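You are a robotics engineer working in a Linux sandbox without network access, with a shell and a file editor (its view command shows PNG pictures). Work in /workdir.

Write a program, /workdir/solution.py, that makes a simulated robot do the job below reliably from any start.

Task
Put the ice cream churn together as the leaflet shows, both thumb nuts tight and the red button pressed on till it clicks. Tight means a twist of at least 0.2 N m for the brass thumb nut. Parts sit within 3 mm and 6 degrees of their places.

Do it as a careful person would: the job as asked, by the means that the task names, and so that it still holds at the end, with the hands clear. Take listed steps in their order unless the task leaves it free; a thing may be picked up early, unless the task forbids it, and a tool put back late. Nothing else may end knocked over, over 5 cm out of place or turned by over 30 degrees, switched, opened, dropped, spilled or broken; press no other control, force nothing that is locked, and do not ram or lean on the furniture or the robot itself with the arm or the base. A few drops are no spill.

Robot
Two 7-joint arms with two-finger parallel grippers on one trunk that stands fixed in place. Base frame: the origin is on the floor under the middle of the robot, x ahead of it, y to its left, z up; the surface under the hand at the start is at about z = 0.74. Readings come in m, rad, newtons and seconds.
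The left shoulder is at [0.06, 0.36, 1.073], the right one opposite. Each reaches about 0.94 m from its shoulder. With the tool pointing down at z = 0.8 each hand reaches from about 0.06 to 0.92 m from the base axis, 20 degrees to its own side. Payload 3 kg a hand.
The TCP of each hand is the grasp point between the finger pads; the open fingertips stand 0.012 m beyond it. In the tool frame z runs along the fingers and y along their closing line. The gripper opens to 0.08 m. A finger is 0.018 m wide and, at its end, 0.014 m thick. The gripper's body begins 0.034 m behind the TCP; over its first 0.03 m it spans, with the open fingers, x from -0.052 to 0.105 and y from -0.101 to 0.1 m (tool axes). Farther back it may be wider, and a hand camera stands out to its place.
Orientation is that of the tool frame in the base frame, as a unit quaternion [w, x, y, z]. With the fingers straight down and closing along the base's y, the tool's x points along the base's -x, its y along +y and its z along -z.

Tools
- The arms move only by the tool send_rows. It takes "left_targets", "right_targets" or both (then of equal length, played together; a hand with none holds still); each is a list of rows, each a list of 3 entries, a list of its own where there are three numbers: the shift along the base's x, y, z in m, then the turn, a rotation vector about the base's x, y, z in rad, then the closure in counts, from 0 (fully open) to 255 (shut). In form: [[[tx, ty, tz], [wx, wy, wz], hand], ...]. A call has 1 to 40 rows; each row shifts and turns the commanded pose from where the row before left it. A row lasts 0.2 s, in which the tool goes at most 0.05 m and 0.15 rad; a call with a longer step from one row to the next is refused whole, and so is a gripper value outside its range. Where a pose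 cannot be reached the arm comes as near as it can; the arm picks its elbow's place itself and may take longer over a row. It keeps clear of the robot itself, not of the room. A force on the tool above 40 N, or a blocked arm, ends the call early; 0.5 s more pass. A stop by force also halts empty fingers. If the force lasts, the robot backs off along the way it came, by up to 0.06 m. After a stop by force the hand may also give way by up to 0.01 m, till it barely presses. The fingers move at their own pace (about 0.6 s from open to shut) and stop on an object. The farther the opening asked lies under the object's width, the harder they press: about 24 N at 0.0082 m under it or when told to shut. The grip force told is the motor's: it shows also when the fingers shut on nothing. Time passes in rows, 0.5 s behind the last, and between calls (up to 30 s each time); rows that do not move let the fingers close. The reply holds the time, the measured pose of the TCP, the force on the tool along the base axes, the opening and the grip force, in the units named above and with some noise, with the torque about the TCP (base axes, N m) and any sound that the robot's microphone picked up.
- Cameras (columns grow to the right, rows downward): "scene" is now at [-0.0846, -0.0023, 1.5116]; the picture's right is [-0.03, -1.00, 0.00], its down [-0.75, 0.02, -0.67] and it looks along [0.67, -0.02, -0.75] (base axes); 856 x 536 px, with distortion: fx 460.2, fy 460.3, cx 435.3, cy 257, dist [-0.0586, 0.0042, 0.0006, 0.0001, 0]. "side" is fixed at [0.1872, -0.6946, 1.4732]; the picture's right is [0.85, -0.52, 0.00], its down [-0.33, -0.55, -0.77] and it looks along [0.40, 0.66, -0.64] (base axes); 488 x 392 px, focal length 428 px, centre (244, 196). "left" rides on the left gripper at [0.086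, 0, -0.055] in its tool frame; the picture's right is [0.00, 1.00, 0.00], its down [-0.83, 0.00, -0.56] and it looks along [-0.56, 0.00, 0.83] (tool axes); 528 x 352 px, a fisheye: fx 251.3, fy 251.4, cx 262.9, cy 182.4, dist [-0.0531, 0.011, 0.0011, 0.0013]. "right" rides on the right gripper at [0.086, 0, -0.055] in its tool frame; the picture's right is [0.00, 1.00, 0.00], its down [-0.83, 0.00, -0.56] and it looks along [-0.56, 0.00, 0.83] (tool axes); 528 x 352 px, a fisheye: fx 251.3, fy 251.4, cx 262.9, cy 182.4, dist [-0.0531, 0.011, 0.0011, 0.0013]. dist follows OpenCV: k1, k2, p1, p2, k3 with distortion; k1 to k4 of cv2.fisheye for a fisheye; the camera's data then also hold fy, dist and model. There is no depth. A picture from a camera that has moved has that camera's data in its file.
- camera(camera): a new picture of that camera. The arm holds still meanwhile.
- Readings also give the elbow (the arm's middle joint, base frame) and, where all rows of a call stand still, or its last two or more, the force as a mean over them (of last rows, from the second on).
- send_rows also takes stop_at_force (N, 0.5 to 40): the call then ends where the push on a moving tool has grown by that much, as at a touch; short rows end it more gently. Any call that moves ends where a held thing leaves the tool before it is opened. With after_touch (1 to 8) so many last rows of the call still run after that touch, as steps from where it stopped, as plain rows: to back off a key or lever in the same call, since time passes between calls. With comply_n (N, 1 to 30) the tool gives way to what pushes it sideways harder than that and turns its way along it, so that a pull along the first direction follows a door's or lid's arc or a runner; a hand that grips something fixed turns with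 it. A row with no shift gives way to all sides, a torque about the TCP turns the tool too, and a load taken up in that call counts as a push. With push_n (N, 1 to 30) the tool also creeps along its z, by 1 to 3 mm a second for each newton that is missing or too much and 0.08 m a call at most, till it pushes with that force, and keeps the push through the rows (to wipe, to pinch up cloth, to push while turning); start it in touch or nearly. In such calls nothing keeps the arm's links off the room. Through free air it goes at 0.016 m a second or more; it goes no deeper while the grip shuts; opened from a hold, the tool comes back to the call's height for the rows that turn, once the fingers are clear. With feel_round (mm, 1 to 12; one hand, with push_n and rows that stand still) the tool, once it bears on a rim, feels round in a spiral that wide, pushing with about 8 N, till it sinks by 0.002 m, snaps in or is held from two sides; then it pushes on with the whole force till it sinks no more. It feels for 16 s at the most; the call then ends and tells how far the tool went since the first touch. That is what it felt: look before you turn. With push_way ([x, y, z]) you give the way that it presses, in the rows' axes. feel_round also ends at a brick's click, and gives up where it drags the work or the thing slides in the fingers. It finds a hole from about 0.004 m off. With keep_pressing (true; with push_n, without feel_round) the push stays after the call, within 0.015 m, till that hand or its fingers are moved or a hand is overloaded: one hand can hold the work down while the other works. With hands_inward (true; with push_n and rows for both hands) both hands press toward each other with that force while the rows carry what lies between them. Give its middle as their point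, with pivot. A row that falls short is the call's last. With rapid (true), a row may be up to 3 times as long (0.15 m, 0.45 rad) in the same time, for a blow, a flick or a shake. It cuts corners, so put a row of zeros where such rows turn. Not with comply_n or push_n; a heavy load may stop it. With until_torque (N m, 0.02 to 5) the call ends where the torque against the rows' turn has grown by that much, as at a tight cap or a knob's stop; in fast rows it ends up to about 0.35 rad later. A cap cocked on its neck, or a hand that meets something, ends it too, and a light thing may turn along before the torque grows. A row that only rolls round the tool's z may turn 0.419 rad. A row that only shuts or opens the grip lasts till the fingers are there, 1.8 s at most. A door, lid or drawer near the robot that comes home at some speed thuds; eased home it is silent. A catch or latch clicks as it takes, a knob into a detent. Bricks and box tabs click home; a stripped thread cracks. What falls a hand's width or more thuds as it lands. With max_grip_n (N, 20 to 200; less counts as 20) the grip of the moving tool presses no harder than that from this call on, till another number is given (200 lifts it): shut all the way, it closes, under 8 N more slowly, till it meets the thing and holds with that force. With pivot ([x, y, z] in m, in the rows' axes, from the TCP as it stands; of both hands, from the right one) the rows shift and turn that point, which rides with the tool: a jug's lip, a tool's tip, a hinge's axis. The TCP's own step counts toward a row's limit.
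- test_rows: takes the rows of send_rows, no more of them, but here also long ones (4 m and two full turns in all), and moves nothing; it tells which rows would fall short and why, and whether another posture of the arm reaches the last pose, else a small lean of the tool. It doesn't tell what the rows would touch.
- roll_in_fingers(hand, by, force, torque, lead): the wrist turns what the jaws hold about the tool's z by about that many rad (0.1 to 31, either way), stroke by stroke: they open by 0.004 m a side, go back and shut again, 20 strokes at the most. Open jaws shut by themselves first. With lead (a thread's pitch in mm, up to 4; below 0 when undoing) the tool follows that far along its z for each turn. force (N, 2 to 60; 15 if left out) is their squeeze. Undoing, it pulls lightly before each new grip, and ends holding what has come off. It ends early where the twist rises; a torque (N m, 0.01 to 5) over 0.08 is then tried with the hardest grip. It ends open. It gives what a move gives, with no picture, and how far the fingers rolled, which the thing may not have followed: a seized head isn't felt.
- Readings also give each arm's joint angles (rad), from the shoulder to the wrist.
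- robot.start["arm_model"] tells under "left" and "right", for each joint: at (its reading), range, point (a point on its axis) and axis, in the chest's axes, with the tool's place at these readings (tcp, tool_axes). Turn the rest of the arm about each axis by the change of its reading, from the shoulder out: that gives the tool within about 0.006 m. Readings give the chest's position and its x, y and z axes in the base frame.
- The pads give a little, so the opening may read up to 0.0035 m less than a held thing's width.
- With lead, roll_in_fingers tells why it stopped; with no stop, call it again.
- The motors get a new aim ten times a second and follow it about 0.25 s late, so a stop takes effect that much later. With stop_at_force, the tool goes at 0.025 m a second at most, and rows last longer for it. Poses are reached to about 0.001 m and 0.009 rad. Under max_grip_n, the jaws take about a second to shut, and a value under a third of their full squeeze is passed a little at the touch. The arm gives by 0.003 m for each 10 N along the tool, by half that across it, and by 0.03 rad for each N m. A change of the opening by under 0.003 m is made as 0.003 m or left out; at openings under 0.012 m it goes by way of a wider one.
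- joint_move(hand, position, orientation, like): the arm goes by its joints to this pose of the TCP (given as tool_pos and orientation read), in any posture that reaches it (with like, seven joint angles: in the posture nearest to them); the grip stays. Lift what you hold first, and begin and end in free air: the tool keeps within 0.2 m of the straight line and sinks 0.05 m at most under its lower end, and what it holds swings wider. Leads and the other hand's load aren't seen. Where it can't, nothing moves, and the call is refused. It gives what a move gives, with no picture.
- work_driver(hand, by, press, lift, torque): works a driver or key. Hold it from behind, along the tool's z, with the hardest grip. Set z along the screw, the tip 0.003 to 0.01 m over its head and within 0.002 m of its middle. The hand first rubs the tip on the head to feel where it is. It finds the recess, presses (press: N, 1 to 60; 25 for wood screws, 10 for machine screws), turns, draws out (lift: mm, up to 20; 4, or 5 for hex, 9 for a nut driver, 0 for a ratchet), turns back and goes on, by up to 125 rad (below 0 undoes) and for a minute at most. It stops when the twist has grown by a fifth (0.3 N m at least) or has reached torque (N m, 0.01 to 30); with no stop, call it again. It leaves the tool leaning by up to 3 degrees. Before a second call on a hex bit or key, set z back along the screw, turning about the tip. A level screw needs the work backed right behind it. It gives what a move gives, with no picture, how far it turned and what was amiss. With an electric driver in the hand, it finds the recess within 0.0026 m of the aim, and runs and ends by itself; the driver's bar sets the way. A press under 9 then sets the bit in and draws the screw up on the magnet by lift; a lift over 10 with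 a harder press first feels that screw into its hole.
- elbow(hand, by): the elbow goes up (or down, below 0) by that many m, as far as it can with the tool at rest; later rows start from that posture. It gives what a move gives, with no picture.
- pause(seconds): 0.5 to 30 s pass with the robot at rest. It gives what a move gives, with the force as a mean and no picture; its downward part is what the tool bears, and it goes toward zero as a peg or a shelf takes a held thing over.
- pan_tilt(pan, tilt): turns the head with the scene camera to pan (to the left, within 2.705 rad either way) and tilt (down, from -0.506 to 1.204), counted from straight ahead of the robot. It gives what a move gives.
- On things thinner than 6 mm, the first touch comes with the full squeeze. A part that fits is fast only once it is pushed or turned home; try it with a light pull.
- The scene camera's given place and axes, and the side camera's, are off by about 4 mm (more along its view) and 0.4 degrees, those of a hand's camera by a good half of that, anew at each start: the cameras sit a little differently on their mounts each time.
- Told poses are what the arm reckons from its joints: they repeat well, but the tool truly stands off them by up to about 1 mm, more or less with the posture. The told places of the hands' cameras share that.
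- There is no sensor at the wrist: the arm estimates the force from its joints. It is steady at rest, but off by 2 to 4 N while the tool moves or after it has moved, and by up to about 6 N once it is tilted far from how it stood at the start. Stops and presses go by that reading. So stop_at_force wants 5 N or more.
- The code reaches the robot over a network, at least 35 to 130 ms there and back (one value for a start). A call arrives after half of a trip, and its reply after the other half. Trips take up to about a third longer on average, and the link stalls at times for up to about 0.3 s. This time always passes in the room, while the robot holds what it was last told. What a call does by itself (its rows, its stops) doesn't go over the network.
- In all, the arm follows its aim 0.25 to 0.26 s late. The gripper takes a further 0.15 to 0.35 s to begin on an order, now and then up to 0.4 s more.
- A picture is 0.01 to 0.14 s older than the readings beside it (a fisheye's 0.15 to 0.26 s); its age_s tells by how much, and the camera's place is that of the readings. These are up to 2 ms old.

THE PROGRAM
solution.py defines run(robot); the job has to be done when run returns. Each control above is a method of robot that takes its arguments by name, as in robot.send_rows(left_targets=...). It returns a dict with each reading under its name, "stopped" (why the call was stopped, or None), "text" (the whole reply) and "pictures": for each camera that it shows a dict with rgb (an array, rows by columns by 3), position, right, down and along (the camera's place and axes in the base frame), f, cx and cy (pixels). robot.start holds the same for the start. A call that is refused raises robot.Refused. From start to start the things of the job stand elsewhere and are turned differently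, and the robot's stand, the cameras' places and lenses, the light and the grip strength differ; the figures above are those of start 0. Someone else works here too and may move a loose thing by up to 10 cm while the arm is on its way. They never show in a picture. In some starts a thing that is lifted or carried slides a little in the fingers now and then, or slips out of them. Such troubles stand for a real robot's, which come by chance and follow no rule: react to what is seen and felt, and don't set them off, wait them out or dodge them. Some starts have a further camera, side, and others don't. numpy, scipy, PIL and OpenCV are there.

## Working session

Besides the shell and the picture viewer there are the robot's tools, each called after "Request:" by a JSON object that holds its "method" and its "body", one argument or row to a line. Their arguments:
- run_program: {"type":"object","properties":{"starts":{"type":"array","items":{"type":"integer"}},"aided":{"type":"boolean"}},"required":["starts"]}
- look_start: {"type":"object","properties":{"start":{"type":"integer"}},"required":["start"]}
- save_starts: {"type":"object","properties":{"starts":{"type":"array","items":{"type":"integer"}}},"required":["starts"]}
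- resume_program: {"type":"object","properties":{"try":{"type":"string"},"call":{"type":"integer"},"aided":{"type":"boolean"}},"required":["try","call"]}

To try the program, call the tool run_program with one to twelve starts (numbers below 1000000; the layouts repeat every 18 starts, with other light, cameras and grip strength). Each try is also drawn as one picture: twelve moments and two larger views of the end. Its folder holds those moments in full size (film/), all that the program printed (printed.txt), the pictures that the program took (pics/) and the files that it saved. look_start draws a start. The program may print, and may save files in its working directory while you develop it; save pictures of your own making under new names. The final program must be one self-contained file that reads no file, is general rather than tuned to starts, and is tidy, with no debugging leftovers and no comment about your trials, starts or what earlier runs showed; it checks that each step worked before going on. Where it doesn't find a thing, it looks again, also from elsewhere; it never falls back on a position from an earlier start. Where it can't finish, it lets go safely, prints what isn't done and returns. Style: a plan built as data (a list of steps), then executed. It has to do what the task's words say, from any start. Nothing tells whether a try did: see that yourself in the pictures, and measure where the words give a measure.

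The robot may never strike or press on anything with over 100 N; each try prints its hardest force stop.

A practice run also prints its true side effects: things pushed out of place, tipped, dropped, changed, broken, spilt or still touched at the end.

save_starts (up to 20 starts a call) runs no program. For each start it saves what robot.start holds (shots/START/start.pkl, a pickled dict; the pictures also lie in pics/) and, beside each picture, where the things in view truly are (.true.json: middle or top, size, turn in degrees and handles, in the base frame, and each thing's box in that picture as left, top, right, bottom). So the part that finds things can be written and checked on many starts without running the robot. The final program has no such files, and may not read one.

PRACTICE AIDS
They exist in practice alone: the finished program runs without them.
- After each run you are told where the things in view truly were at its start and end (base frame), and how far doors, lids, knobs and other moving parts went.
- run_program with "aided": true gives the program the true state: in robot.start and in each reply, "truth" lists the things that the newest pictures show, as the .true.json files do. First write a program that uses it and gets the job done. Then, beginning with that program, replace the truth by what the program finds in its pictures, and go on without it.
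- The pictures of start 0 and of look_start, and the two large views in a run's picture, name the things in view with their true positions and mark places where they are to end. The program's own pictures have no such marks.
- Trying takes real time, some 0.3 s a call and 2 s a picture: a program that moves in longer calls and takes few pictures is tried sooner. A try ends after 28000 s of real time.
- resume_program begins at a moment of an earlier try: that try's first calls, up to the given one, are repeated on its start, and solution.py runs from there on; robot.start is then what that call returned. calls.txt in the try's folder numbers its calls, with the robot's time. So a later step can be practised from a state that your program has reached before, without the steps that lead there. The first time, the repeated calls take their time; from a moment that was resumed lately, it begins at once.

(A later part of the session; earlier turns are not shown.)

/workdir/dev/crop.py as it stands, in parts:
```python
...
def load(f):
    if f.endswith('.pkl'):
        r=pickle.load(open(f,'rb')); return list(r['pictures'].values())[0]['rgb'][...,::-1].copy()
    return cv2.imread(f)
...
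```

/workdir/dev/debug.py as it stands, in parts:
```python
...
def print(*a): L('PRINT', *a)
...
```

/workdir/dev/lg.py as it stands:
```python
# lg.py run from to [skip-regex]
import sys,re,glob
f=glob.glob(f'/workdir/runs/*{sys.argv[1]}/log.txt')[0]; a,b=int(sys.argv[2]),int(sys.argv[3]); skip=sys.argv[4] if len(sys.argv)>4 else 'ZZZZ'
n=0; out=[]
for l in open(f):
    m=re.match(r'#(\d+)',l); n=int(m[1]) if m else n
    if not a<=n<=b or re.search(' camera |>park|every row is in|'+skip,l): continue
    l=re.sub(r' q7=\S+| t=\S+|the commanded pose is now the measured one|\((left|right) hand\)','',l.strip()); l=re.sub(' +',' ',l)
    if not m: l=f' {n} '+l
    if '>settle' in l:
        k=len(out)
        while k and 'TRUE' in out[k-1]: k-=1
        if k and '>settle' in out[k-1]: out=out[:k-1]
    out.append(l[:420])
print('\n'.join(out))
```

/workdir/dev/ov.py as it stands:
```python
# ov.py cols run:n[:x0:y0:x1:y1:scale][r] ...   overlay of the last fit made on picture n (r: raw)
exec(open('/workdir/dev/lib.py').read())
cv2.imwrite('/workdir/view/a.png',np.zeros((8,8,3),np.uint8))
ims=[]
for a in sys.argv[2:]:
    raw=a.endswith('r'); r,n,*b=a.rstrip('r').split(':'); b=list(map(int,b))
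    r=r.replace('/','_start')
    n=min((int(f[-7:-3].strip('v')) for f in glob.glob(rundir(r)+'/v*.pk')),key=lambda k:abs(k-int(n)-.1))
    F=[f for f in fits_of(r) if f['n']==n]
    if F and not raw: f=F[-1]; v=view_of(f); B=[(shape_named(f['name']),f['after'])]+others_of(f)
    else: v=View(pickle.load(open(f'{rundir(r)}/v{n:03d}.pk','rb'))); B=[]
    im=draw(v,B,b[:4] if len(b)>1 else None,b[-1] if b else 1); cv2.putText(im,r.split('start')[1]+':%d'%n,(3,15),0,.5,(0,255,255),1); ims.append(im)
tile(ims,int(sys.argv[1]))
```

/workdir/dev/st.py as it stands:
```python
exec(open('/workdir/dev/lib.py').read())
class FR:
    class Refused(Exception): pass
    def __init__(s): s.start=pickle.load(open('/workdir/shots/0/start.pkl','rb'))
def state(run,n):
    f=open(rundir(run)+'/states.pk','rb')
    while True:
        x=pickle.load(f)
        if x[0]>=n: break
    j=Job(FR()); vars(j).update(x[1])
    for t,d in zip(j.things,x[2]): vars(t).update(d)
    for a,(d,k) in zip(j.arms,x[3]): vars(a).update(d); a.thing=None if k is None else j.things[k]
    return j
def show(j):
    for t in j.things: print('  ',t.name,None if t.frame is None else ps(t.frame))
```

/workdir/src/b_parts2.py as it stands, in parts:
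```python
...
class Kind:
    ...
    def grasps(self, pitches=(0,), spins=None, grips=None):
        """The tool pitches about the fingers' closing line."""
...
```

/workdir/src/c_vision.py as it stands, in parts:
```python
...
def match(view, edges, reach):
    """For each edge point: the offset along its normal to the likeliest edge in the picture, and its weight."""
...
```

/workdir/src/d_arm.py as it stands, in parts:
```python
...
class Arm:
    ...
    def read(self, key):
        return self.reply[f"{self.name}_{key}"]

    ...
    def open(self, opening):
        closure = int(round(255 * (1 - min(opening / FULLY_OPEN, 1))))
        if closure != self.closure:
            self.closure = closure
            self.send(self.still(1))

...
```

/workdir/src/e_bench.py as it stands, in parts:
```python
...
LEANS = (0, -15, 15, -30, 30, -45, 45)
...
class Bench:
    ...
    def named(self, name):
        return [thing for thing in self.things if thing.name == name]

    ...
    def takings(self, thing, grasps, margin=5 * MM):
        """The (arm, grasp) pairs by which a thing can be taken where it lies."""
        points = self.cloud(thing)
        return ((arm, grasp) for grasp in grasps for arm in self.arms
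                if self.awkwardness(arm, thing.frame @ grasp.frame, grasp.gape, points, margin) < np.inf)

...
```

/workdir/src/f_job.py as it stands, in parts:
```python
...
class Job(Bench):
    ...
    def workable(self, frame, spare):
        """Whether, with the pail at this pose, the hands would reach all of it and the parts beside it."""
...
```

```bash
cd /workdir; for r in "168 200" "324 352"; do python3 dev/lg.py 018_start14 $r '_o>open|detect|check_churn pail|refine pail|settle|take' | cut -c1-150 | grep -v "TRUE [^pc]" | head -36; echo; done
```

```text
 168 TRUE can (678,109) z 12..100 yaw 173.0 tilt 0
 168 TRUE paddle (679,124) z 91..270 yaw 93.0 tilt 14
#169 put_on>insert>lower {left: 40,stop_at_force: 7.0} (676.7,108.0,253.3) F[0.0,-0.5,-2.0] Tz-0.04 o=7.4 g=26.0 stopped in row 5 : touch
#170 put_on>insert {left: 2} (676.1,108.7,256.8) F[0.2,1.7,-3.2] Tz-0.19 o=7.4 g=25.7
 170 TRUE paddle (678,124) z 94..273 yaw 93.0 tilt 14
 170 PRINT paddle: the paddle does not go on
#171 put_back>set_down>travel {left: 24} (549.1,248.9,165.6) F[0.7,-0.5,-1.2] Tz-0.08 o=7.4 g=25.6
 171 TRUE paddle (551,265) z 3..182 yaw 93.0 tilt 14
 172 fit check_hold paddle q=0.53 (550.5,249.7,15.1) yaw 5.7 tilt 0.7 d=[ 0.2 -0.2 -0. ] r=[-0.3 0. 0.1]
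 172 fit check_hold paddle q=0.63 (551.0,252.8,10.3) yaw 6.1 tilt 1.8 d=[-1.1 -0.6 5. ] r=[-0.6 1.9 -0.1]
#173 recover>put_back>set_down {left: 2} (549.4,250.5,161.2) F[-2.0,0.4,1.8] Tz-0.19 o=7.4 g=26.3
 173 TRUE paddle (551,264) z -1..176 yaw 92.0 tilt 12
#174 put_back>set_down>lower {left: 5,stop_at_force: 7.0} (549.3,250.2,161.2) F[0.7,0.5,-2.2] Tz-0.23 o=7.4 g=26.0 stopped in row 4 : touch
 175 TRUE paddle (552,291) z 0..163 yaw 84.0 tilt 0
#176 recover>put_back>set_down {left: 3} (547.7,253.0,185.9) F[0.3,0.9,-2.9] Tz-0.24 o=32.2 g=0.0
 180 fit refine paddle q=0.27 (549.8,248.6,-0.0) yaw 6.9 tilt 0.0 d=[-0.2 -1.4 -0. ] r=[-0. 0. 1.1]
 180 PRINT paddle: the paddle does not lie as it did
 183 fit refine paddle q=0.94 (550.8,289.4,-0.3) yaw -6.5 tilt 0.0 d=[-0.3 -0.6 -0.3] r=[-0. 0. -0.4]
 186 fit refine paddle q=0.92 (550.7,289.4,-0.3) yaw -6.6 tilt 0.0 d=[-0.1 0. -0.3] r=[-0. 0. -0.1]
 190 TRUE paddle (551,291) z 0..163 yaw 84.0 tilt 0
#193 put_on>travel {left: 25} (675.4,109.1,259.7) F[0.7,1.7,-1.7] Tz-0.31 o=7.0 g=25.8
 193 TRUE paddle (673,116) z 97..264 yaw 95.0 tilt 3
 194 fit check_hold paddle q=0.36 (675.2,109.6,113.7) yaw 5.3 tilt 0.4 d=[ 0.5 -0.6 -0. ] r=[0.1 0.2 0.4]
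 194 fit check_hold paddle q=0.46 (669.7,111.4,116.5) yaw 2.7 tilt 2.4 d=[ 5.2 0.8 -2.7] r=[ 2.8 -0.8 3. ]
 194 fit check_churn can q=0.62 (676.9,109.1,12.0) yaw 6.4 tilt 0.0 d=[ 1.1 -0.9 0. ] r=[0. 0. 0.4]
#195 put_on {left: 3} (675.7,102.6,250.3) F[0.2,-0.2,4.0] Tz-0.15 o=8.1 g=26.3
 195 TRUE can (668,116) z 7..123 yaw 174.0 tilt 16
 195 TRUE paddle (665,119) z 82..265 yaw 99.0 tilt 13
 196 fit check_hold paddle q=0.27 (675.0,106.5,107.0) yaw 5.1 tilt 0.3 d=[-0.6 -0.7 -0. ] r=[-0.3 -0.1 0.6]
 196 fit check_hold paddle q=0.34 (665.1,103.2,110.0) yaw 7.7 tilt 3.7 d=[-0.2 -1.4 -2.9] r=[ 3.4 -0.7 -1.9]
 196 fit check_churn can q=0.16 (677.7,107.9,12.0) yaw 4.5 tilt 0.0 d=[ 1.1 -0.9 0. ] r=[ 0. 0. -1.1]
 197 TRUE can (668,118) z 7..125 yaw 173.0 tilt 17
 197 TRUE paddle (668,122) z 79..264 yaw 96.0 tilt 15
 198 TRUE can (668,118) z 6..126 yaw 173.0 tilt 18
 198 TRUE paddle (668,122) z 78..264 yaw 95.0 tilt 15
 199 TRUE can (667,118) z 6..127 yaw 172.0 tilt 18

#324 put_on>insert {left: 2} (680.9,111.0,250.9) F[-1.4,-0.2,-2.0] Tz-0.28 o=7.8 g=25.8
 324 TRUE can (685,119) z 5..135 yaw 177.0 tilt 25
 324 PRINT paddle: the paddle does not go on
#325 put_back>set_down>travel {left: 24} (525.6,225.5,162.7) F[0.9,-0.7,-1.5] Tz0.07 o=7.4 g=26.0
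 325 TRUE can (679,112) z 12..100 yaw 147.0 tilt 0
 325 TRUE paddle (529,238) z 0..178 yaw 96.0 tilt 11
 326 fit check_hold paddle q=0.40 (525.6,227.1,14.8) yaw 4.0 tilt 0.5 d=[0.1 0.1 0. ] r=[-0. 0. 2.9]
 326 fit check_hold paddle q=0.56 (532.1,226.7,11.7) yaw 4.1 tilt 2.9 d=[2.5 0.3 3.1] r=[-2.4 -1.2 2.9]
#327 recover>put_back>set_down {left: 2} (526.7,223.3,160.6) F[0.2,0.3,8.5] Tz-0.04 o=7.4 g=26.1
 327 TRUE paddle (528,237) z -2..176 yaw 99.0 tilt 12
#328 put_back>set_down>lower {left: 7,stop_at_force: 7.0} (526.9,222.5,160.6) F[1.0,1.9,-0.9] Tz-0.18 o=7.4 g=26.0 stopped in row 4 : touch
 328 TRUE paddle (528,236) z -1..176 yaw 99.0 tilt 12
 329 TRUE paddle (525,262) z 0..163 yaw 85.0 tilt 0
#330 recover>put_back>set_down {left: 3} (524.5,224.0,185.1) F[-1.0,1.5,-3.7] Tz-0.19 o=32.2 g=0.0
 334 fit refine paddle q=0.27 (524.8,223.8,-0.0) yaw 6.3 tilt 0.0 d=[-0.2 -1.2 -0. ] r=[-0. 0. -0.6]
 334 PRINT paddle: the paddle does not lie as it did
 337 fit refine paddle q=0.94 (523.4,260.5,-0.3) yaw -5.0 tilt 0.0 d=[-0. -0.2 -0.3] r=[-0. 0. -0.5]
 340 fit refine paddle q=0.93 (523.3,260.5,-0.2) yaw -5.3 tilt 0.0 d=[-0.1 0.1 -0.2] r=[-0. 0. -0.3]
 343 TRUE paddle (524,262) z 0..163 yaw 85.0 tilt 0
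#346 put_on>travel {left: 25} (678.0,109.8,261.7) F[0.7,0.8,2.4] Tz-0.07 o=7.0 g=26.4
 346 TRUE paddle (677,114) z 99..263 yaw 97.0 tilt 1
 347 fit check_hold paddle q=0.36 (675.8,107.3,115.6) yaw 6.7 tilt 0.9 d=[-2.4 0.1 -0. ] r=[ 0.6 -0. 0.2]
 347 fit check_hold paddle q=0.58 (674.2,115.9,115.8) yaw 6.4 tilt 3.8 d=[-3.3 0.3 0.2] r=[0.9 3.7 0.5]
 347 fit check_churn can q=0.61 (677.8,111.2,12.0) yaw 6.7 tilt 0.0 d=[-0.3 -0.9 0. ] r=[ 0. 0. -0.1]
#348 put_on {left: 3} (677.1,112.9,252.6) F[-1.5,0.3,2.6] Tz0.11 o=7.4 g=25.9
 348 TRUE can (668,122) z 9..124 yaw 147.0 tilt 19
 348 TRUE paddle (666,125) z 83..264 yaw 96.0 tilt 12
 349 fit check_hold paddle q=0.27 (674.8,110.8,106.5) yaw 5.4 tilt 0.8 d=[ 0.4 -0.3 0. ] r=[0.2 0. 1.5]
 349 fit check_hold paddle q=0.39 (663.7,103.6,102.2) yaw 3.1 tilt 5.3 d=[-1.5 -0.9 5.1] r=[ 4.7 -1.6 3.5]
 349 fit check_churn can q=0.19 (677.9,109.5,12.0) yaw 7.0 tilt 0.0 d=[-0.2 -1.6 -0. ] r=[0. 0. 0.2]
 350 TRUE can (671,121) z 9..121 yaw 148.0 tilt 16
 350 TRUE paddle (669,128) z 86..266 yaw 99.0 tilt 11
 351 TRUE can (673,121) z 9..121 yaw 149.0 tilt 15
 351 TRUE paddle (672,130) z 86..266 yaw 98.0 tilt 11
 352 TRUE paddle (671,129) z 85..265 yaw 98.0 tilt 11
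```

```bash
cd /workdir; cat > dev/sl.py <<'E'
# sl.py NNN.. : true slide (mm down, tilt) of the held thing after each carry
import sys,glob,re
for d in sorted(sum((glob.glob(f'/workdir/runs/{b}_*') for b in sys.argv[1:]),[]),key=lambda d:int(d.split('start')[1])):
    L=open(d+'/log.txt').read().split('\n'); out=[]; name=None
    for i,l in enumerate(L):
        m=re.match(r'#(\d+).* t=\S+ \(([-\d.]+),([-\d.]+),([-\d.]+)\).* o=([\d.]+) g=([\d.]+)',l)
        if m: last=m
        k=re.match(r'\s+fit take (\w+)',l)
        if k: name=k[1]; z0=float(last[4]); o0=float(last[5])
        if m and name and 'travel {' in l:
            for t in L[i+1:i+8]:
                if t.startswith('#'): break
                t=re.search(rf'TRUE {name} \((-?\d+),(-?\d+)\) z (-?\d+)\.\.(\d+) yaw \S+ tilt (\d+)',t)
                if t:
                    H=dict(can=88.5,paddle=163,lid=28,bridge=26,nut=16,crank=44,button=16,pail=150)[name]
                    s=float(m[4])-z0-((int(t[3])+int(t[4]))/2-H/2)
                    q=[x.split('q=')[1][1:4] for x in L[i+1:i+14] if 'fit check_hold' in x][:2]
                    out.append(name[:3]+('DROP' if 'left the tool' in l else f' @{m[1]} {s:.0f}mm {t[5]}deg o{float(m[5])-o0:+.1f} q{"".join(q)}' if abs(s)>1.5 or int(t[5])>1 else q[0] if q else '')); break
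            name=None
    print(d.split('/')[-1],'; '.join(out))
E
python3 dev/sl.py 018 015 009
```

```text
018_start0 can.75; pad.92; lid.95; bri @94 6mm 1deg o-0.6 q.18.91; nut.70; nut.66; nutDROP
015_start0 can.75; pad.94
018_start1 can.73; pad.93; lid.98; bri.76; nut.77; nut.82; cra.78; cra.78; but.52; but.58
015_start1 can.71; pad.92; lid.92; bri.80; nut.73; nut.88; cra.79
009_start1 can.75; pad.91; lid.95; bri.77; nut.76
018_start2 can.73; pad.91; lid.92; bri.88; nut.69; nut.91; cra.91; cra.91; cra.92; cra.92; cra.66; cra.73; cra.67; but.55; but.54
015_start2 can.67; pad.78; lid.93; bri.83; nut.68
009_start2 can.71; pad.92
018_start3 can.73; pad.81; lid.97; briDROP; bri.93; bri.91; nut.40; nut.71; nut.80; cra.62; but.32
015_start3 
009_start3 can.73; padDROP; pad.93; lid.82; bri @113 5mm 0deg o-0.4 q.92.89
018_start4 can.72; pad.94; lid.94; bri.89; bri.62; nut.60; nut.70; cra.90; cra.72; but.36
015_start4 can.67; pad.95; lid.92; bri @96 1mm 2deg o+0.0 q.83; bri.72; nut.75; nut.65; cra.89; cra.53; but.74; but.64
009_start4 can.74; pad.96; lid.79; bri.88; bri.68; nut.72
018_start5 can.77; pad.88; pad.78; lid.92; bri.85; nut @156 0mm 2deg o+0.0 q.70.75; nut.71; cra.82; cra.84; but.51
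015_start5 can.75; pad.65
009_start5 
009_start6 can.72; pad.94; lid.89; bri.91; bri.70
018_start7 can @19 3mm 2deg o-0.2 q.67.78; pad.90; lid.91; briDROP; bri.90; nut.48; nut.70; nutDROP; nut.74; cra.85; cra.88; cra.90; cra @778 2mm 4deg o+0.0 q.63.94; but.53
015_start7 can.70; pad.79; lid @68 10mm 0deg o-0.8 q.91.93; bri.85; bri.83; nut.78; nut.69; nut.69; cra.82; but.56
009_start7 
009_start8 can.71; pad.92; lid.94; bri.82
009_start10 can.76; pad.86; lid.83; bri.85
009_start11 can.74; pad.89
018_start12 can.67; pad @60 16mm 1deg o-0.6 q.48.70; pad.95; lid @104 6mm 1deg o-0.3 q.29.99; bri.81; nut.68; nut.80; cra.79; cra @520 1mm 3deg o+0.0 q.68.88; but.57; but.26
015_start12 can.82; pad.74; pad.90; lid.94
018_start13 can @33 5mm 1deg o-0.3 q.17.78; pad.83; lid.93; lid.89; bri.95; bri.78; nut.72; nut @291 2mm 0deg o+0.0 q.55.69; craDROP; cra.83; cra.59; but.32
015_start13 can.74
018_start14 can @20 2mm 1deg o-0.3 q.70.68; pad @47 14mm 4deg o-0.8 q.48.49; pad @193 15mm 3deg o-0.8 q.36.46; pad @346 16mm 1deg o-0.8 q.36.58; pad.94; lid.97; bri.83; bri.84; nut.67; nut.60; nut.61; cra.88; but.63
015_start14 can.72; pad.94
009_start14 can.76; pad.96; lid.89; briDROP
009_start15 can.85; pad.96
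018_start16 can.69; pad.83; lid.80; bri.85; nut.75; nut.72
015_start16 can.67; pad.72; lid.83; lidDROP; lid.99; bri @131 7mm 1deg o-0.7 q.83.84; nut.73
018_start17 can.73; pad.94; lidDROP; lid.94; bri.92; nutDROP
015_start17 can.74; pad.95
```

```bash
cd /workdir; python3 dev/lg.py 018_start7 545 566 '_o>open|detect|refine pail|take|insert \{' | cut -c1-140 | grep -v "TRUE [^pc]\|TRUE can" | head -44; python3 dev/ov.py 3 018/7:556:130:60:400:330:2 018/7:556:130:60:400:330:2r 018/7:320:130:60:400:330:2 018/3:498:130:60:400:330:2 018/12:570:130:60:400:330:2 018/12:570:130:60:400:330:2r
```

```text
 545 fit check_hold crank q=0.87 (590.3,37.7,185.3) yaw -90.7 tilt 0.1 d=[-0.3 0.2 -0. ] r=[-0. -0.1 0.1]
 545 fit check_hold crank q=0.90 (590.3,38.0,185.6) yaw -90.7 tilt 0.2 d=[ 0.1 0.2 -0.4] r=[-0.1 -0.1 0.1]
 545 fit check_churn pail q=0.91 (589.7,37.4,0.3) yaw 0.1 tilt 0.0 d=[-0.1 -0.1 0.3] r=[0. 0. 0.]
 545 fit check_churn paddle q=0.96 (590.5,38.2,16.0) yaw -0.2 tilt 0.0 d=[ 0.2 -0.1 0. ] r=[0. 0. 0.3]
#546 put_on>insert>settle {left: 2} (589.9,36.8,196.9) F[-0.3,0.4,-0.6] Tz-0.05 o=24.6 g=22.7
 546 TRUE crank (591,9) z 182..227 yaw -90.0 tilt 0
#547 put_on>insert>lower {left: 22,stop_at_force: 7.0} (589.6,36.4,185.3) F[0.6,-0.7,1.1] Tz0.09 o=24.6 g=21.7 stopped in row 12 : touch
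 547 TRUE crank (590,8) z 170..215 yaw -90.0 tilt 0
 548 TRUE crank (590,9) z 174..219 yaw -90.0 tilt 0
 549 TRUE paddle (591,36) z 16..179 yaw -89.0 tilt 0
 549 fit check_hold crank q=0.92 (590.1,38.6,175.2) yaw -90.2 tilt 0.1 d=[ 0.4 -0.2 0. ] r=[0. 0.1 0. ]
 549 fit check_hold crank q=0.90 (590.0,38.4,174.9) yaw -90.2 tilt 0.2 d=[ 0.2 -0.2 0.2] r=[ 0.1 0.1 -0. ]
 549 fit check_churn pail q=0.91 (589.7,37.4,0.1) yaw 0.1 tilt 0.0 d=[0. 0. 0.1] r=[ 0. 0. -0.]
 549 fit check_churn paddle q=0.93 (590.5,39.5,16.0) yaw -0.6 tilt 0.0 d=[-0. 1.4 -0. ] r=[-0. 0. -0.4]
#554 put_on>insert>settle {left: 4} (589.9,38.0,187.2) F[-0.7,-0.3,-0.9] Tz0.05 o=24.6 g=22.0
 554 TRUE paddle (590,36) z 16..180 yaw -90.0 tilt 1
 554 TRUE crank (590,10) z 172..217 yaw -90.0 tilt 0
#555 put_on>insert>lower {left: 16,stop_at_force: 7.0} (589.9,37.6,186.0) F[0.5,-0.6,-0.2] Tz0.09 o=24.6 g=21.7 stopped in row 5 : touch
 555 TRUE crank (590,10) z 171..215 yaw -90.0 tilt 0
 556 TRUE paddle (591,36) z 16..180 yaw -88.0 tilt 1
 556 TRUE crank (590,10) z 175..219 yaw -90.0 tilt 0
 557 fit check_hold crank q=0.86 (590.1,39.0,175.2) yaw -90.5 tilt 0.2 d=[-0.8 0. -0. ] r=[ 0. -0. 0.1]
 557 fit check_hold crank q=0.90 (590.0,39.4,175.5) yaw -90.5 tilt 0.3 d=[-0.4 0. -0.4] r=[0.3 0.2 0.1]
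 557 fit check_churn pail q=0.88 (589.7,37.6,0.7) yaw 0.1 tilt 0.0 d=[0. 0. 0.7] r=[ 0. 0. -0.]
 557 fit check_churn paddle q=0.85 (590.2,40.6,16.0) yaw -0.5 tilt 0.0 d=[-0.3 0.8 0. ] r=[-0. -0. 0.]
#562 put_on>insert>settle {left: 4} (590.0,40.0,187.6) F[0.0,0.0,-2.0] Tz-0.03 o=24.6 g=22.4
 562 TRUE crank (593,12) z 172..217 yaw -85.0 tilt 1
#563 put_on>insert>lower {left: 16,stop_at_force: 7.0} (590.6,39.7,186.0) F[-0.1,-0.5,0.9] Tz0.01 o=24.6 g=21.7 stopped in row 5 : touch
 563 TRUE crank (594,12) z 171..216 yaw -85.0 tilt 1
 564 TRUE crank (593,13) z 174..219 yaw -85.0 tilt 1
 565 fit check_hold crank q=0.89 (590.7,41.3,175.1) yaw -85.3 tilt 0.1 d=[ 0. 0.1 -0. ] r=[ 0. -0. -0.1]
 565 fit check_hold crank q=0.90 (590.7,41.6,175.4) yaw -85.3 tilt 0.2 d=[ 0.4 0.1 -0.3] r=[ 0.2 0.1 -0.1]
 565 fit check_churn pail q=0.91 (589.7,39.7,0.3) yaw 0.1 tilt 0.0 d=[0.2 0.1 0.3] r=[-0. 0. -0.]
 565 fit check_churn paddle q=0.80 (589.7,44.0,16.0) yaw -0.4 tilt 0.0 d=[-0.5 1.3 -0. ] r=[-0. -0. 0.2]
#566 put_on>insert>settle {left: 2} (589.2,41.0,187.8) F[1.0,-3.2,0.3] Tz0.09 o=24.6 g=21.8
 566 TRUE paddle (590,39) z 16..180 yaw -86.0 tilt 1
 566 TRUE crank (590,13) z 173..217 yaw -90.0 tilt 1
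```

View /workdir/view/a.png

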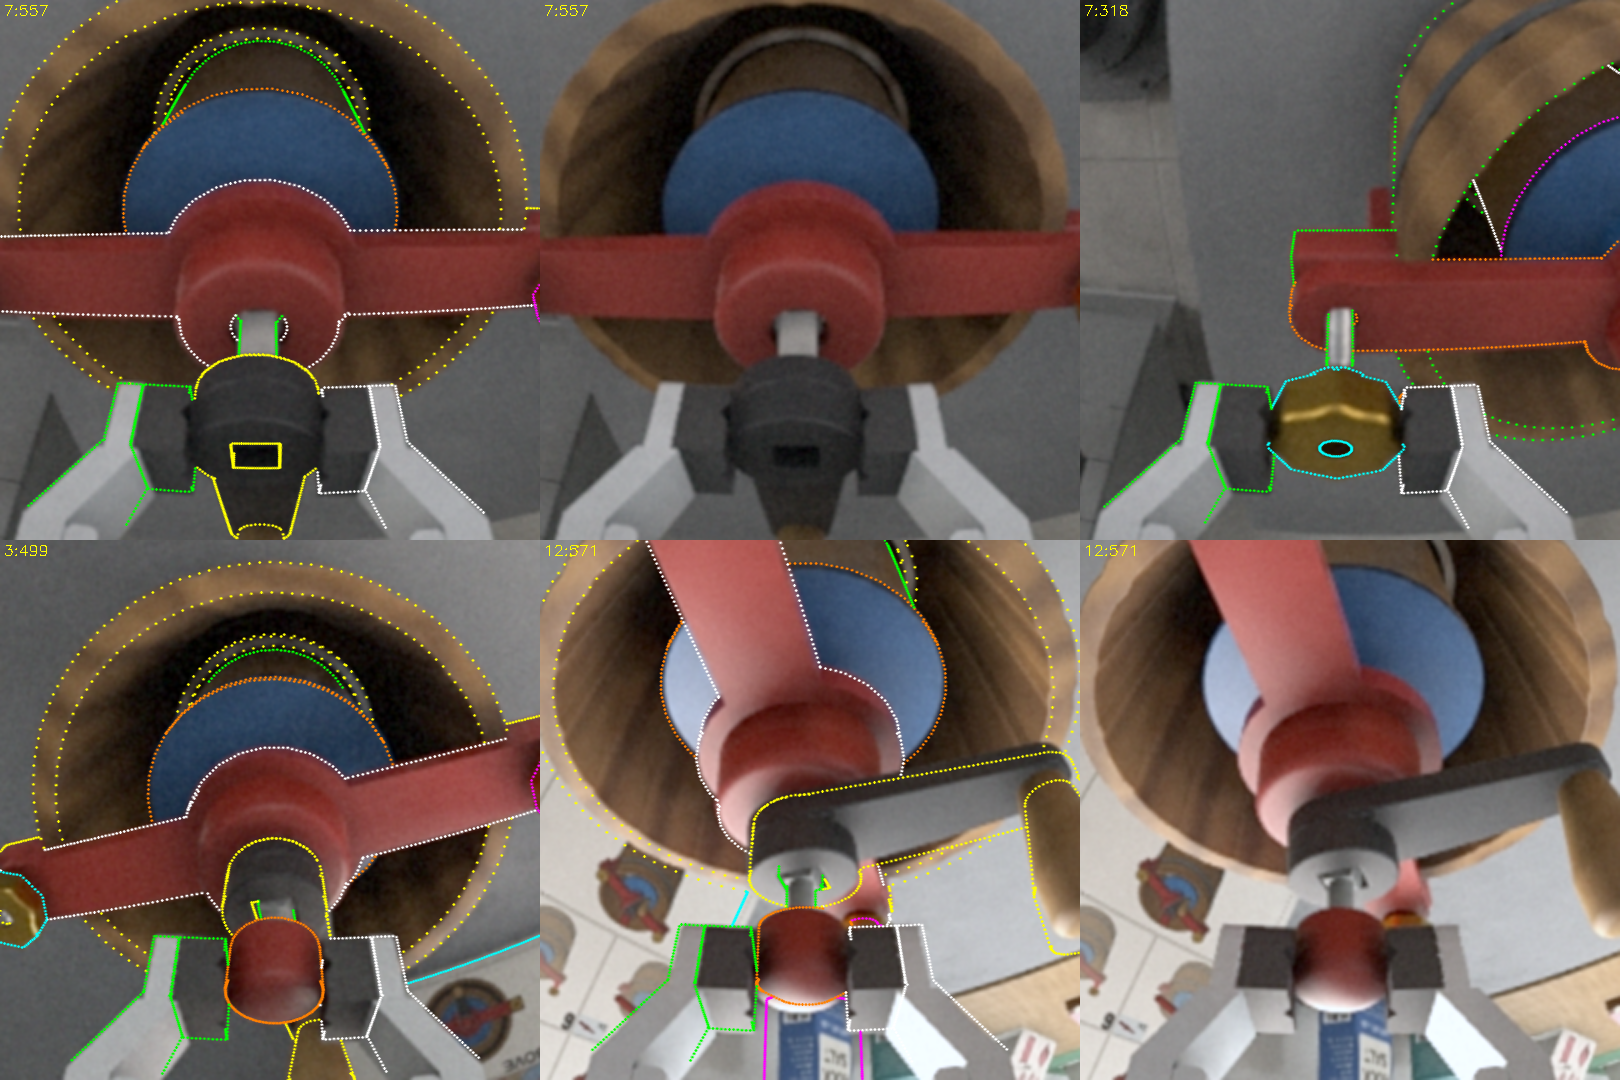

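```bash
cd /workdir; cat > dev/aim.py <<'E'
# aim.py NNN : true aiming error at the first peck, in tool axes (part - target), and number of pecks
exec(open('/workdir/dev/st.py').read())
import re,collections
R=collections.defaultdict(list)
for d in sorted(sum((glob.glob(f'/workdir/runs/{b}_*') for b in sys.argv[1:]),[]),key=lambda d:int(d.split('start')[1])):
    T={};name=None;first=False;S={}
    f=open(d+'/states.pk','rb')
    while True:
        try: x=pickle.load(f); S[x[0]]=x[3]
        except EOFError: break
    for l in open(d+'/log.txt'):
        m=re.search(r'TRUE (\w+) \((-?\d+),(-?\d+)\) z (-?\d+)\.\.(\d+) yaw (\S+)',l)
        if m and not (m[1]=='nut' and int(m[4])<148): T[m[1]]=np.array([float(m[2]),float(m[3])]),np.radians(float(m[6]))
        m=re.match(r'\s+fit take (\w+)',l)
        if m: name=m[1]; first=True
        m=re.match(r'#(\d+).*insert>lower',l)
        if m and first:
            first=False; aim=[a['aim'] for a,k in S[int(m[1])-1] if k is not None][0]
            u=lambda a:np.array([np.cos(a),np.sin(a)])
            p=T[name][0]; t=T[dict(can='pail',paddle='can',lid='paddle',bridge='pail',nut='pail',crank='paddle',button='paddle')[name]]
            tgt=min((t[0]+s*94*u(t[1]) for s in (1,-1)),key=lambda q:np.linalg.norm(q-p)) if name=='nut' else t[0]
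            if name=='crank': p=p-28.5*u(T[name][1])
            R[name].append([d.split('start')[1],(p-tgt)@aim[:2,:2],0])
        if re.search(r'insert \{',l): R[name][-1][2]+=1
for k,v in R.items():
    e=np.array([x[1] for x in v]); print(k,'median',np.median(e,0),'mad',1.48*np.median(abs(e-np.median(e,0)),0),' '.join(f'{s}:{x[0]:.1f},{x[1]:.1f}p{n}' for s,x,n in v if n))
E
python3 dev/aim.py 018; python3 - <<'E'
import json,glob
x=json.load(open(glob.glob('/workdir/shots/0/pics/*scene*.true.json')[0]))
for t in (x if isinstance(x,list) else x['things']): print(t['name'],t.get('size'))
E
```

```text
can median [-0.25  0.03] mad [0.74 0.34] 
paddle median [ 1.   -0.16] mad [0.44 0.45] 14:4.1,-0.8p16 14:4.1,-0.5p16 14:9.2,-0.3p16
lid median [ 0.   -0.05] mad [0.99 0.29] 
bridge median [ 0.   -0.04] mad [0.24 0.82] 1:0.0,0.0p1 13:-0.4,-0.9p1
nut median [ 0.04 -0.4 ] mad [1.27 0.78] 0:-1.8,1.2p2 3:-1.0,-1.0p4 4:-1.6,-0.1p2 5:1.2,0.2p1 7:-1.4,-0.3p9 12:-2.0,0.1p6 14:-1.9,-1.2p1
crank median [ 0.28 -0.02] mad [1.8  0.65] 7:1.5,-0.0p6 7:7.5,-0.7p22 7:4.5,-0.7p13 14:1.6,-0.5p3
button median [0.   0.49] mad [1.02 0.72] 3:0.4,0.9p1 4:-1.9,0.5p2 12:0.0,0.0p3
wooden churn pail [0.212, 0.164, 0.15]
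churn can [0.086, 0.086, 0.088]
churn paddle [0.077, 0.077, 0.163]
blue can lid [0.09, 0.09, 0.028]
red churn bridge [0.212, 0.054, 0.026]
churn crank [0.083, 0.025, 0.044]
brass thumb nut [0.027, 0.027, 0.016]
brass thumb nut [0.027, 0.027, 0.016]
red crank button [0.02, 0.02, 0.016]
churn leaflet [0.42, 0.193, 0.265]
```

```bash
cd /workdir; python3 dev/lg.py 018_start2 360 550 'ZZZ' | grep -E "test_rows|PRINT|set_down>lower|take>_o>open.*g=[1-4][0-9]|TRUE crank.* z 0" | cut -c1-330 | head -50;  grep -E "^#(471|498|548) " runs/018_start2/log.txt | cut -c1-500
```

```text
#367 take>_o>open {right: 1} (450.0,-379.5,14.9) F[1.3,0.4,-0.4] Tz-0.05 o=24.6 g=32.9
 367 TRUE crank (467,-355) z 0..44 yaw 55.0 tilt 0
#373 move>set_down>lower {right: 4,stop_at_force: 7.0} (473.3,-249.5,14.8) F[2.0,-1.3,0.3] Tz-0.04 o=24.6 g=33.2
 373 TRUE crank (490,-226) z 0..44 yaw 54.0 tilt 0
#376 test_rows fetch>first_reachable>can_follow {right: 6} right hand would fall short: row 5, 6 (row 5: joint 1 at its end (1 is at the shoulder); short by 0.009 m and 0.035 rad; another posture of the arm reaches the last pose)
#377 test_rows fetch>first_reachable>can_follow {right: 6} right hand would fall short: row 5, 6 (row 5: joint 1 at its end (1 is at the shoulder); short by 0.01 m and 0.035 rad; another posture of the arm reaches the last pose)
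#388 take>_o>open {right: 1} (474.3,-249.9,14.8) F[1.0,0.6,0.1] Tz0.04 o=24.6 g=33.3
 388 TRUE crank (491,-226) z 0..44 yaw 55.0 tilt 0
#394 move>set_down>lower {right: 4,stop_at_force: 7.0} (473.3,-249.9,14.8) F[0.2,-0.7,2.8] Tz0.09 o=24.6 g=32.6
 394 TRUE crank (490,-226) z 0..44 yaw 55.0 tilt 0
#397 test_rows fetch>first_reachable>can_follow {right: 6} right hand would fall short: row 5, 6 (row 5: joint 1 at its end (1 is at the shoulder); short by 0.009 m and 0.035 rad; another posture of the arm reaches the last pose)
#398 test_rows fetch>first_reachable>can_follow {right: 6} right hand would fall short: row 5, 6 (row 5: joint 1 at its end (1 is at the shoulder); short by 0.01 m and 0.035 rad; another posture of the arm reaches the last pose)
#407 take>_o>open {right: 1} (474.7,-249.4,14.7) F[2.5,1.9,0.2] Tz0.03 o=24.6 g=32.8
#413 move>set_down>lower {right: 5,stop_at_force: 7.0} (473.7,-249.4,14.5) F[1.8,0.3,0.9] Tz-0.08 o=24.6 g=33.3
#416 test_rows fetch>first_reachable>can_follow {right: 6} right hand would fall short: row 5, 6 (row 5: joint 1 at its end (1 is at the shoulder); short by 0.009 m and 0.035 rad; another posture of the arm reaches the last pose)
#417 test_rows fetch>first_reachable>can_follow {right: 6} right hand would fall short: row 5, 6 (row 5: joint 1 at its end (1 is at the shoulder); short by 0.01 m and 0.035 rad; another posture of the arm reaches the last pose)
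#426 take>_o>open {right: 1} (474.4,-249.7,14.9) F[2.7,-0.3,0.1] Tz-0.03 o=24.6 g=32.9
#432 move>set_down>lower {right: 5,stop_at_force: 7.0} (473.3,-248.9,14.6) F[1.9,0.0,-1.0] Tz0.09 o=24.6 g=32.9
#435 test_rows fetch>first_reachable>can_follow {right: 6} right hand would fall short: row 5, 6 (row 5: joint 1 at its end (1 is at the shoulder); short by 0.009 m and 0.035 rad; another posture of the arm reaches the last pose)
#436 test_rows fetch>first_reachable>can_follow {right: 6} right hand would fall short: row 5, 6 (row 5: joint 1 at its end (1 is at the shoulder); short by 0.01 m and 0.035 rad; another posture of the arm reaches the last pose)
#446 take>_o>open {right: 1} (475.3,-250.3,14.4) F[1.2,-0.7,-0.7] Tz0.11 o=24.6 g=33.3
 446 TRUE crank (492,-226) z 0..44 yaw 56.0 tilt 0
#452 move>set_down>lower {right: 5,stop_at_force: 7.0} (473.8,-249.1,14.2) F[2.4,-0.8,2.3] Tz0.16 o=24.6 g=32.2
 452 TRUE crank (491,-225) z 0..44 yaw 55.0 tilt 0
 457 PRINT crank: no hand can bring the crank to the pail
#466 take>_o>open {right: 1} (474.9,-249.6,14.7) F[2.7,-1.1,-0.8] Tz0.03 o=24.6 g=32.9
 466 TRUE crank (492,-225) z 0..44 yaw 56.0 tilt 0
 471 PRINT crank: the right arm did not get there (out of reach)
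#475 put_back>set_down>lower {right: 4,stop_at_force: 7.0} (449.0,-223.8,14.8) F[2.1,0.8,-0.5] Tz0.11 o=24.6 g=33.0
 475 TRUE crank (422,-212) z 0..44 yaw 156.0 tilt 0
#478 test_rows fetch>first_reachable>can_follow {right: 5} right hand would fall short: row 4, 5 (row 4: joint 1 at its end (1 is at the shoulder); short by 0.01 m and 0.0 rad; another posture of the arm reaches the last pose)
 481 TRUE crank (361,-286) z 0..44 yaw 178.0 tilt 0
 482 TRUE crank (359,-287) z 0..44 yaw 179.0 tilt 0
 482 PRINT crank: the crank does not lie as it did
#493 take>_o>open {right: 1} (388.5,-287.6,14.4) F[3.2,-0.3,-0.2] Tz-0.02 o=24.6 g=32.9
 498 PRINT crank: the right arm did not get there (out of reach)
#502 put_back>set_down>lower {right: 5,stop_at_force: 7.0} (400.3,-199.3,14.4) F[2.3,-1.1,1.9] Tz-0.04 o=24.6 g=32.6
 502 TRUE crank (374,-186) z 0..44 yaw 154.0 tilt 0
#505 test_rows fetch>first_reachable>can_follow {right: 5} right hand would fall short: row 4, 5 (row 4: joint 1 at its end (1 is at the shoulder); short by 0.011 m and 0.0 rad; another posture of the arm reaches the last pose)
#515 take>_o>open {left: 1} (401.2,-199.8,14.8) F[1.7,-1.9,1.2] Tz0.17 o=24.6 g=32.6
 515 TRUE crank (373,-186) z 0..44 yaw 154.0 tilt 0
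 533 PRINT SEATED crank [ 0.5 0.15 150.04] 0.78
#543 take>_o>open {right: 1} (458.2,-126.7,15.1) F[3.0,-0.3,-0.1] Tz0.03 o=19.0 g=33.2
 548 PRINT button: the right arm did not get there (out of reach)
#471  put_on {right: 3} t=785.8 (551.6,81.0,207.5) F[2.0,-0.1,-0.8] Tz-0.01 o=24.6 g=32.9 q7=2.9,-1.4,-1.6,1.7,-1.4,1.6,-1.3 right hand out of reach, approached as far as the arm can: row 1 (row 1: joint 1 at its end (1 is at the shoulder); short by 0.005 m and 0.017 rad)
#498  put_on {right: 3} t=854.6 (549.7,80.6,206.5) F[1.7,0.3,-0.8] Tz-0.07 o=24.6 g=33.1 q7=2.9,-1.4,-1.6,1.7,-1.4,1.6,-1.3 right hand out of reach, approached as far as the arm can: row 1 (row 1: joint 1 at its end (1 is at the shoulder); short by 0.007 m and 0.0 rad)
#548  put_on {right: 3} t=953.4 (546.0,80.9,207.1) F[1.9,0.9,-0.4] Tz0.17 o=19.0 g=33.7 q7=2.9,-1.3,-1.6,1.7,-1.3,1.5,-0.1 right hand out of reach, approached as far as the arm can: row 1 (row 1: joint 1 at its end (1 is at the shoulder); short by 0.007 m and 0.035 rad)
```

```bash
cd /workdir; python3 - <<'E'
import glob,re
for d in sorted(glob.glob('runs/018_*'),key=lambda d:int(d.split('start')[1])):
    out=[]
    for l in open(d+'/log.txt'):
        m=re.match(r'#(\d+) +(\S+) \{(\w).* g=([\d.]+) q7=(\S+)',l)
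        if m and (m[2]=='take>_o>open' and float(m[4])>10 or m[2].startswith('let_go') or m[2]=='screw_down'):
            q=m[5].split(','); out.append(m[3].upper()+m[2][0]+':'+','.join(q[:3]))
    if d.split('start')[1] in '2 1 7 4'.split(): print(d.split('start')[1],' '.join(out[:34]))
E
python3 - <<'E'
exec(open('/workdir/dev/st.py').read())
j=state('018_start16',291); show(j); t=[t for t in j.named('nut') if t.seat is None][0]
print(len(list(j.takings(t,t.kind.grasps(LEANS)))), j.workable(j.pail.frame,.012))
E
python3 dev/lg.py 018_start16 283 294 | cut -c1-200 | grep -v TRUE
```

```text
1 Lt:0.4,0.2,-0.3 Ll:0.6,0.3,-0.1 Lt:0.3,0.4,-0.2 Ll:0.6,0.2,-0.1 Lt:0.0,0.6,-0.3 Ll:0.8,0.3,-0.3 Rt:0.1,0.7,-0.1 Rl:0.7,0.6,0.1 Rt:0.3,1.2,0.1 Rl:0.6,0.7,0.3 Rs:0.9,0.7,-0.0 Rt:0.3,0.6,0.0 Rl:0.5,0.5,0.1 Rs:0.8,0.4,-0.1 Rt:0.4,1.1,0.2 Rl:0.5,1.1,0.1 Lt:0.6,1.1,-0.3 Ll:0.7,0.3,-0.2 Rt:0.3,1.3,-0.0 Rl:0.1,1.1,0.4 Lt:0.5,1.2,0.1 Ll:0.3,0.2,0.2
2 Lt:0.0,0.1,0.2 Ll:0.3,0.4,0.3 Lt:0.0,0.4,0.1 Ll:0.3,0.3,0.2 Lt:-0.2,0.4,-0.1 Ll:0.5,0.3,-0.0 Rt:0.2,0.7,-0.1 Rl:1.0,0.6,-0.3 Lt:0.6,0.4,0.0 Ll:0.3,0.2,0.0 Ls:0.1,0.2,0.2 Rt:2.7,-1.1,-2.2 Rl:2.7,-0.8,-1.9 Rs:2.7,-0.8,-1.9 Rt:1.6,-1.1,-2.0 Rl:2.0,-1.2,-2.0 Rt:2.0,-1.2,-2.0 Rl:2.0,-1.2,-2.0 Rt:2.0,-1.2,-2.0 Rl:2.0,-1.2,-2.0 Rt:2.0,-1.2,-2.0 Rl:2.0,-1.2,-2.0 Rt:2.0,-1.2,-2.0 Rl:2.0,-1.2,-2.0 Rt:2.0,-1.2,-2.0 Rl:1.9,-1.4,-1.9 Rt:1.6,-1.4,-1.9 Rl:2.0,-1.3,-1.9 Lt:0.7,0.8,0.3 Ll:0.1,0.3,0.4 Rt:2.4,-1.1,-2.0 Rl:2.2,-1.4,-1.9 Lt:0.4,0.8,0.6 Ll:-0.3,0.3,0.8
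4 Lt:-0.0,0.3,0.2 Ll:0.0,0.7,0.2 Lt:0.3,0.3,0.3 Ll:0.0,0.7,0.2 Lt:-0.1,0.5,0.0 Ll:0.1,0.7,0.1 Rt:0.1,1.0,-0.0 Rl:0.4,0.9,0.1 Lt:0.4,0.9,0.2 Ll:-0.0,0.7,0.3 Lt:0.4,1.2,0.6 Ll:-0.3,0.8,0.5 Ls:-0.5,0.8,0.7 Lt:0.4,1.1,0.5 Ll:-0.1,0.8,0.6 Ls:0.1,0.7,0.3 Rt:0.4,1.1,0.1 Rl:0.5,1.0,0.1 Lt:0.2,1.0,0.3 Ll:-0.1,0.7,0.4 Lt:0.6,1.3,0.4 Ll:-0.1,0.7,0.4
7 Lt:0.1,0.7,-0.1 Ll:0.7,0.5,-0.0 Lt:0.2,0.9,0.0 Ll:0.4,0.4,0.1 Lt:-0.0,0.4,-0.1 Ll:0.6,0.4,-0.1 Rt:0.3,1.1,-0.1 Rt:0.2,1.3,0.1 Rl:0.5,0.6,0.1 Lt:0.4,1.1,-0.1 Ll:0.4,1.0,-0.2 Lt:0.8,1.1,-0.6 Ll:1.1,0.8,-0.8 Ls:0.6,0.6,-0.2 Lt:0.6,0.6,-0.3 Lt:0.9,0.6,-0.5 Ll:1.3,0.3,-0.6 Ls:1.4,0.3,-0.7 Lt:0.4,1.2,-0.0 Ll:0.2,0.9,-0.1 Lt:0.8,1.0,-0.6 Ll:0.4,0.5,-0.2 Lt:0.4,0.5,-0.1 Ll:0.3,0.5,-0.1 Lt:0.3,0.5,-0.1 Ll:0.4,0.4,0.1 Rt:0.4,0.6,-0.1 Rl:0.7,0.5,-0.1
   pail (703.9,212.1,0.0) yaw 88.5 tilt 0.0
   leaflet (1099.5,114.5,0.0) yaw 3.1 tilt 0.0
   carton (1140.8,617.8,0.0) yaw -15.5 tilt 0.0
   lid (704.7,211.7,93.5) yaw -1.3 tilt 0.0
   bridge (704.0,212.1,126.0) yaw 88.6 tilt 0.0
   can (703.8,212.2,12.0) yaw -1.3 tilt 0.0
   paddle (704.0,212.3,16.0) yaw 88.6 tilt 0.0
   crank (556.1,114.9,0.0) yaw -35.1 tilt 0.0
   nut (705.9,306.3,134.0) yaw -171.8 tilt 0.0
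   nut (874.0,94.0,0.0) yaw -18.7 tilt 0.0
   button (630.9,-178.0,0.0) yaw -0.2 tilt 0.0
0 True
#283 screw_down>_o>open {left: 1} (706.4,305.2,151.3) F[-1.3,-0.2,-1.4] Tz-0.06 o=36.3 g=0.1
 283 PRINT TWIST -2.6 0.1
#284 screw_down>_o>open {left: 1} (706.3,305.2,151.3) F[-0.5,-0.1,-1.3] Tz-0.07 o=26.2 g=22.1
#285 screw_down>roll {left: 6,until_torque: 0.35} (706.4,305.4,151.3) F[0.6,-1.1,-0.8] Tz0.26 o=25.7 g=22.2
#286 screw_down>_o>open {left: 1} (706.4,305.4,151.3) F[0.3,-1.0,-0.9] Tz-0.05 o=35.6 g=0.1
 286 PRINT TWIST -2.8 0.31
#287 screw_down {left: 3} (706.5,305.4,176.2) F[-0.1,-0.4,-0.3] Tz-0.04 o=35.6 g=0.0
#288 confirm>look_at>travel {left: 4} (706.2,305.1,185.1) F[-0.4,-1.7,0.8] Tz-0.1 o=35.6 g=0.0
#289 travel>_o>open {left: 1} (706.2,305.2,185.0) F[-0.4,-1.8,0.8] Tz-0.07 o=79.4 g=0.1
 290 fit refine pail q=0.70 (704.1,212.0,-0.6) yaw 88.6 tilt 0.0 d=[-1.7 1.8 -0.6] r=[ 0. 0. -1.5]
 290 fit check_churn pail q=0.81 (703.9,212.1,-0.6) yaw 88.5 tilt 0.0 d=[-0.2 0.1 -0.6] r=[ 0. 0. -0.1]
 290 fit confirm nut q=0.83 (705.9,306.3,134.0) yaw -171.8 tilt 0.1 d=[-1. -0.8 -0. ] r=[-0.1 -0.1 -1.1]
 290 PRINT SEATED nut [ 94.21 0.51 133.99] 0.83
#291 inspect>look_at>travel {left: 9} (799.6,118.0,250.5) F[0.2,-0.3,-0.7] Tz0.09 o=79.4 g=0.0
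 292 fit refine nut q=0.93 (874.8,92.1,-0.0) yaw -16.5 tilt 0.0 d=[ 0.8 -1.9 -0. ] r=[-0. 0. 2.2]
 292 PRINT nut: no hand can bring the nut to the pail
#293 inspect>look_at>travel {left: 4} (799.5,117.0,250.3) F[-0.1,-0.5,-1.1] Tz0.09 o=79.4 g=0.1
 294 fit refine nut q=0.92 (874.3,92.4,-0.0) yaw -14.2 tilt 0.0 d=[-0.5 0.3 -0. ] r=[-0. 0. 2.3]
 294 PRINT nut: no hand can bring the nut to the pail
```

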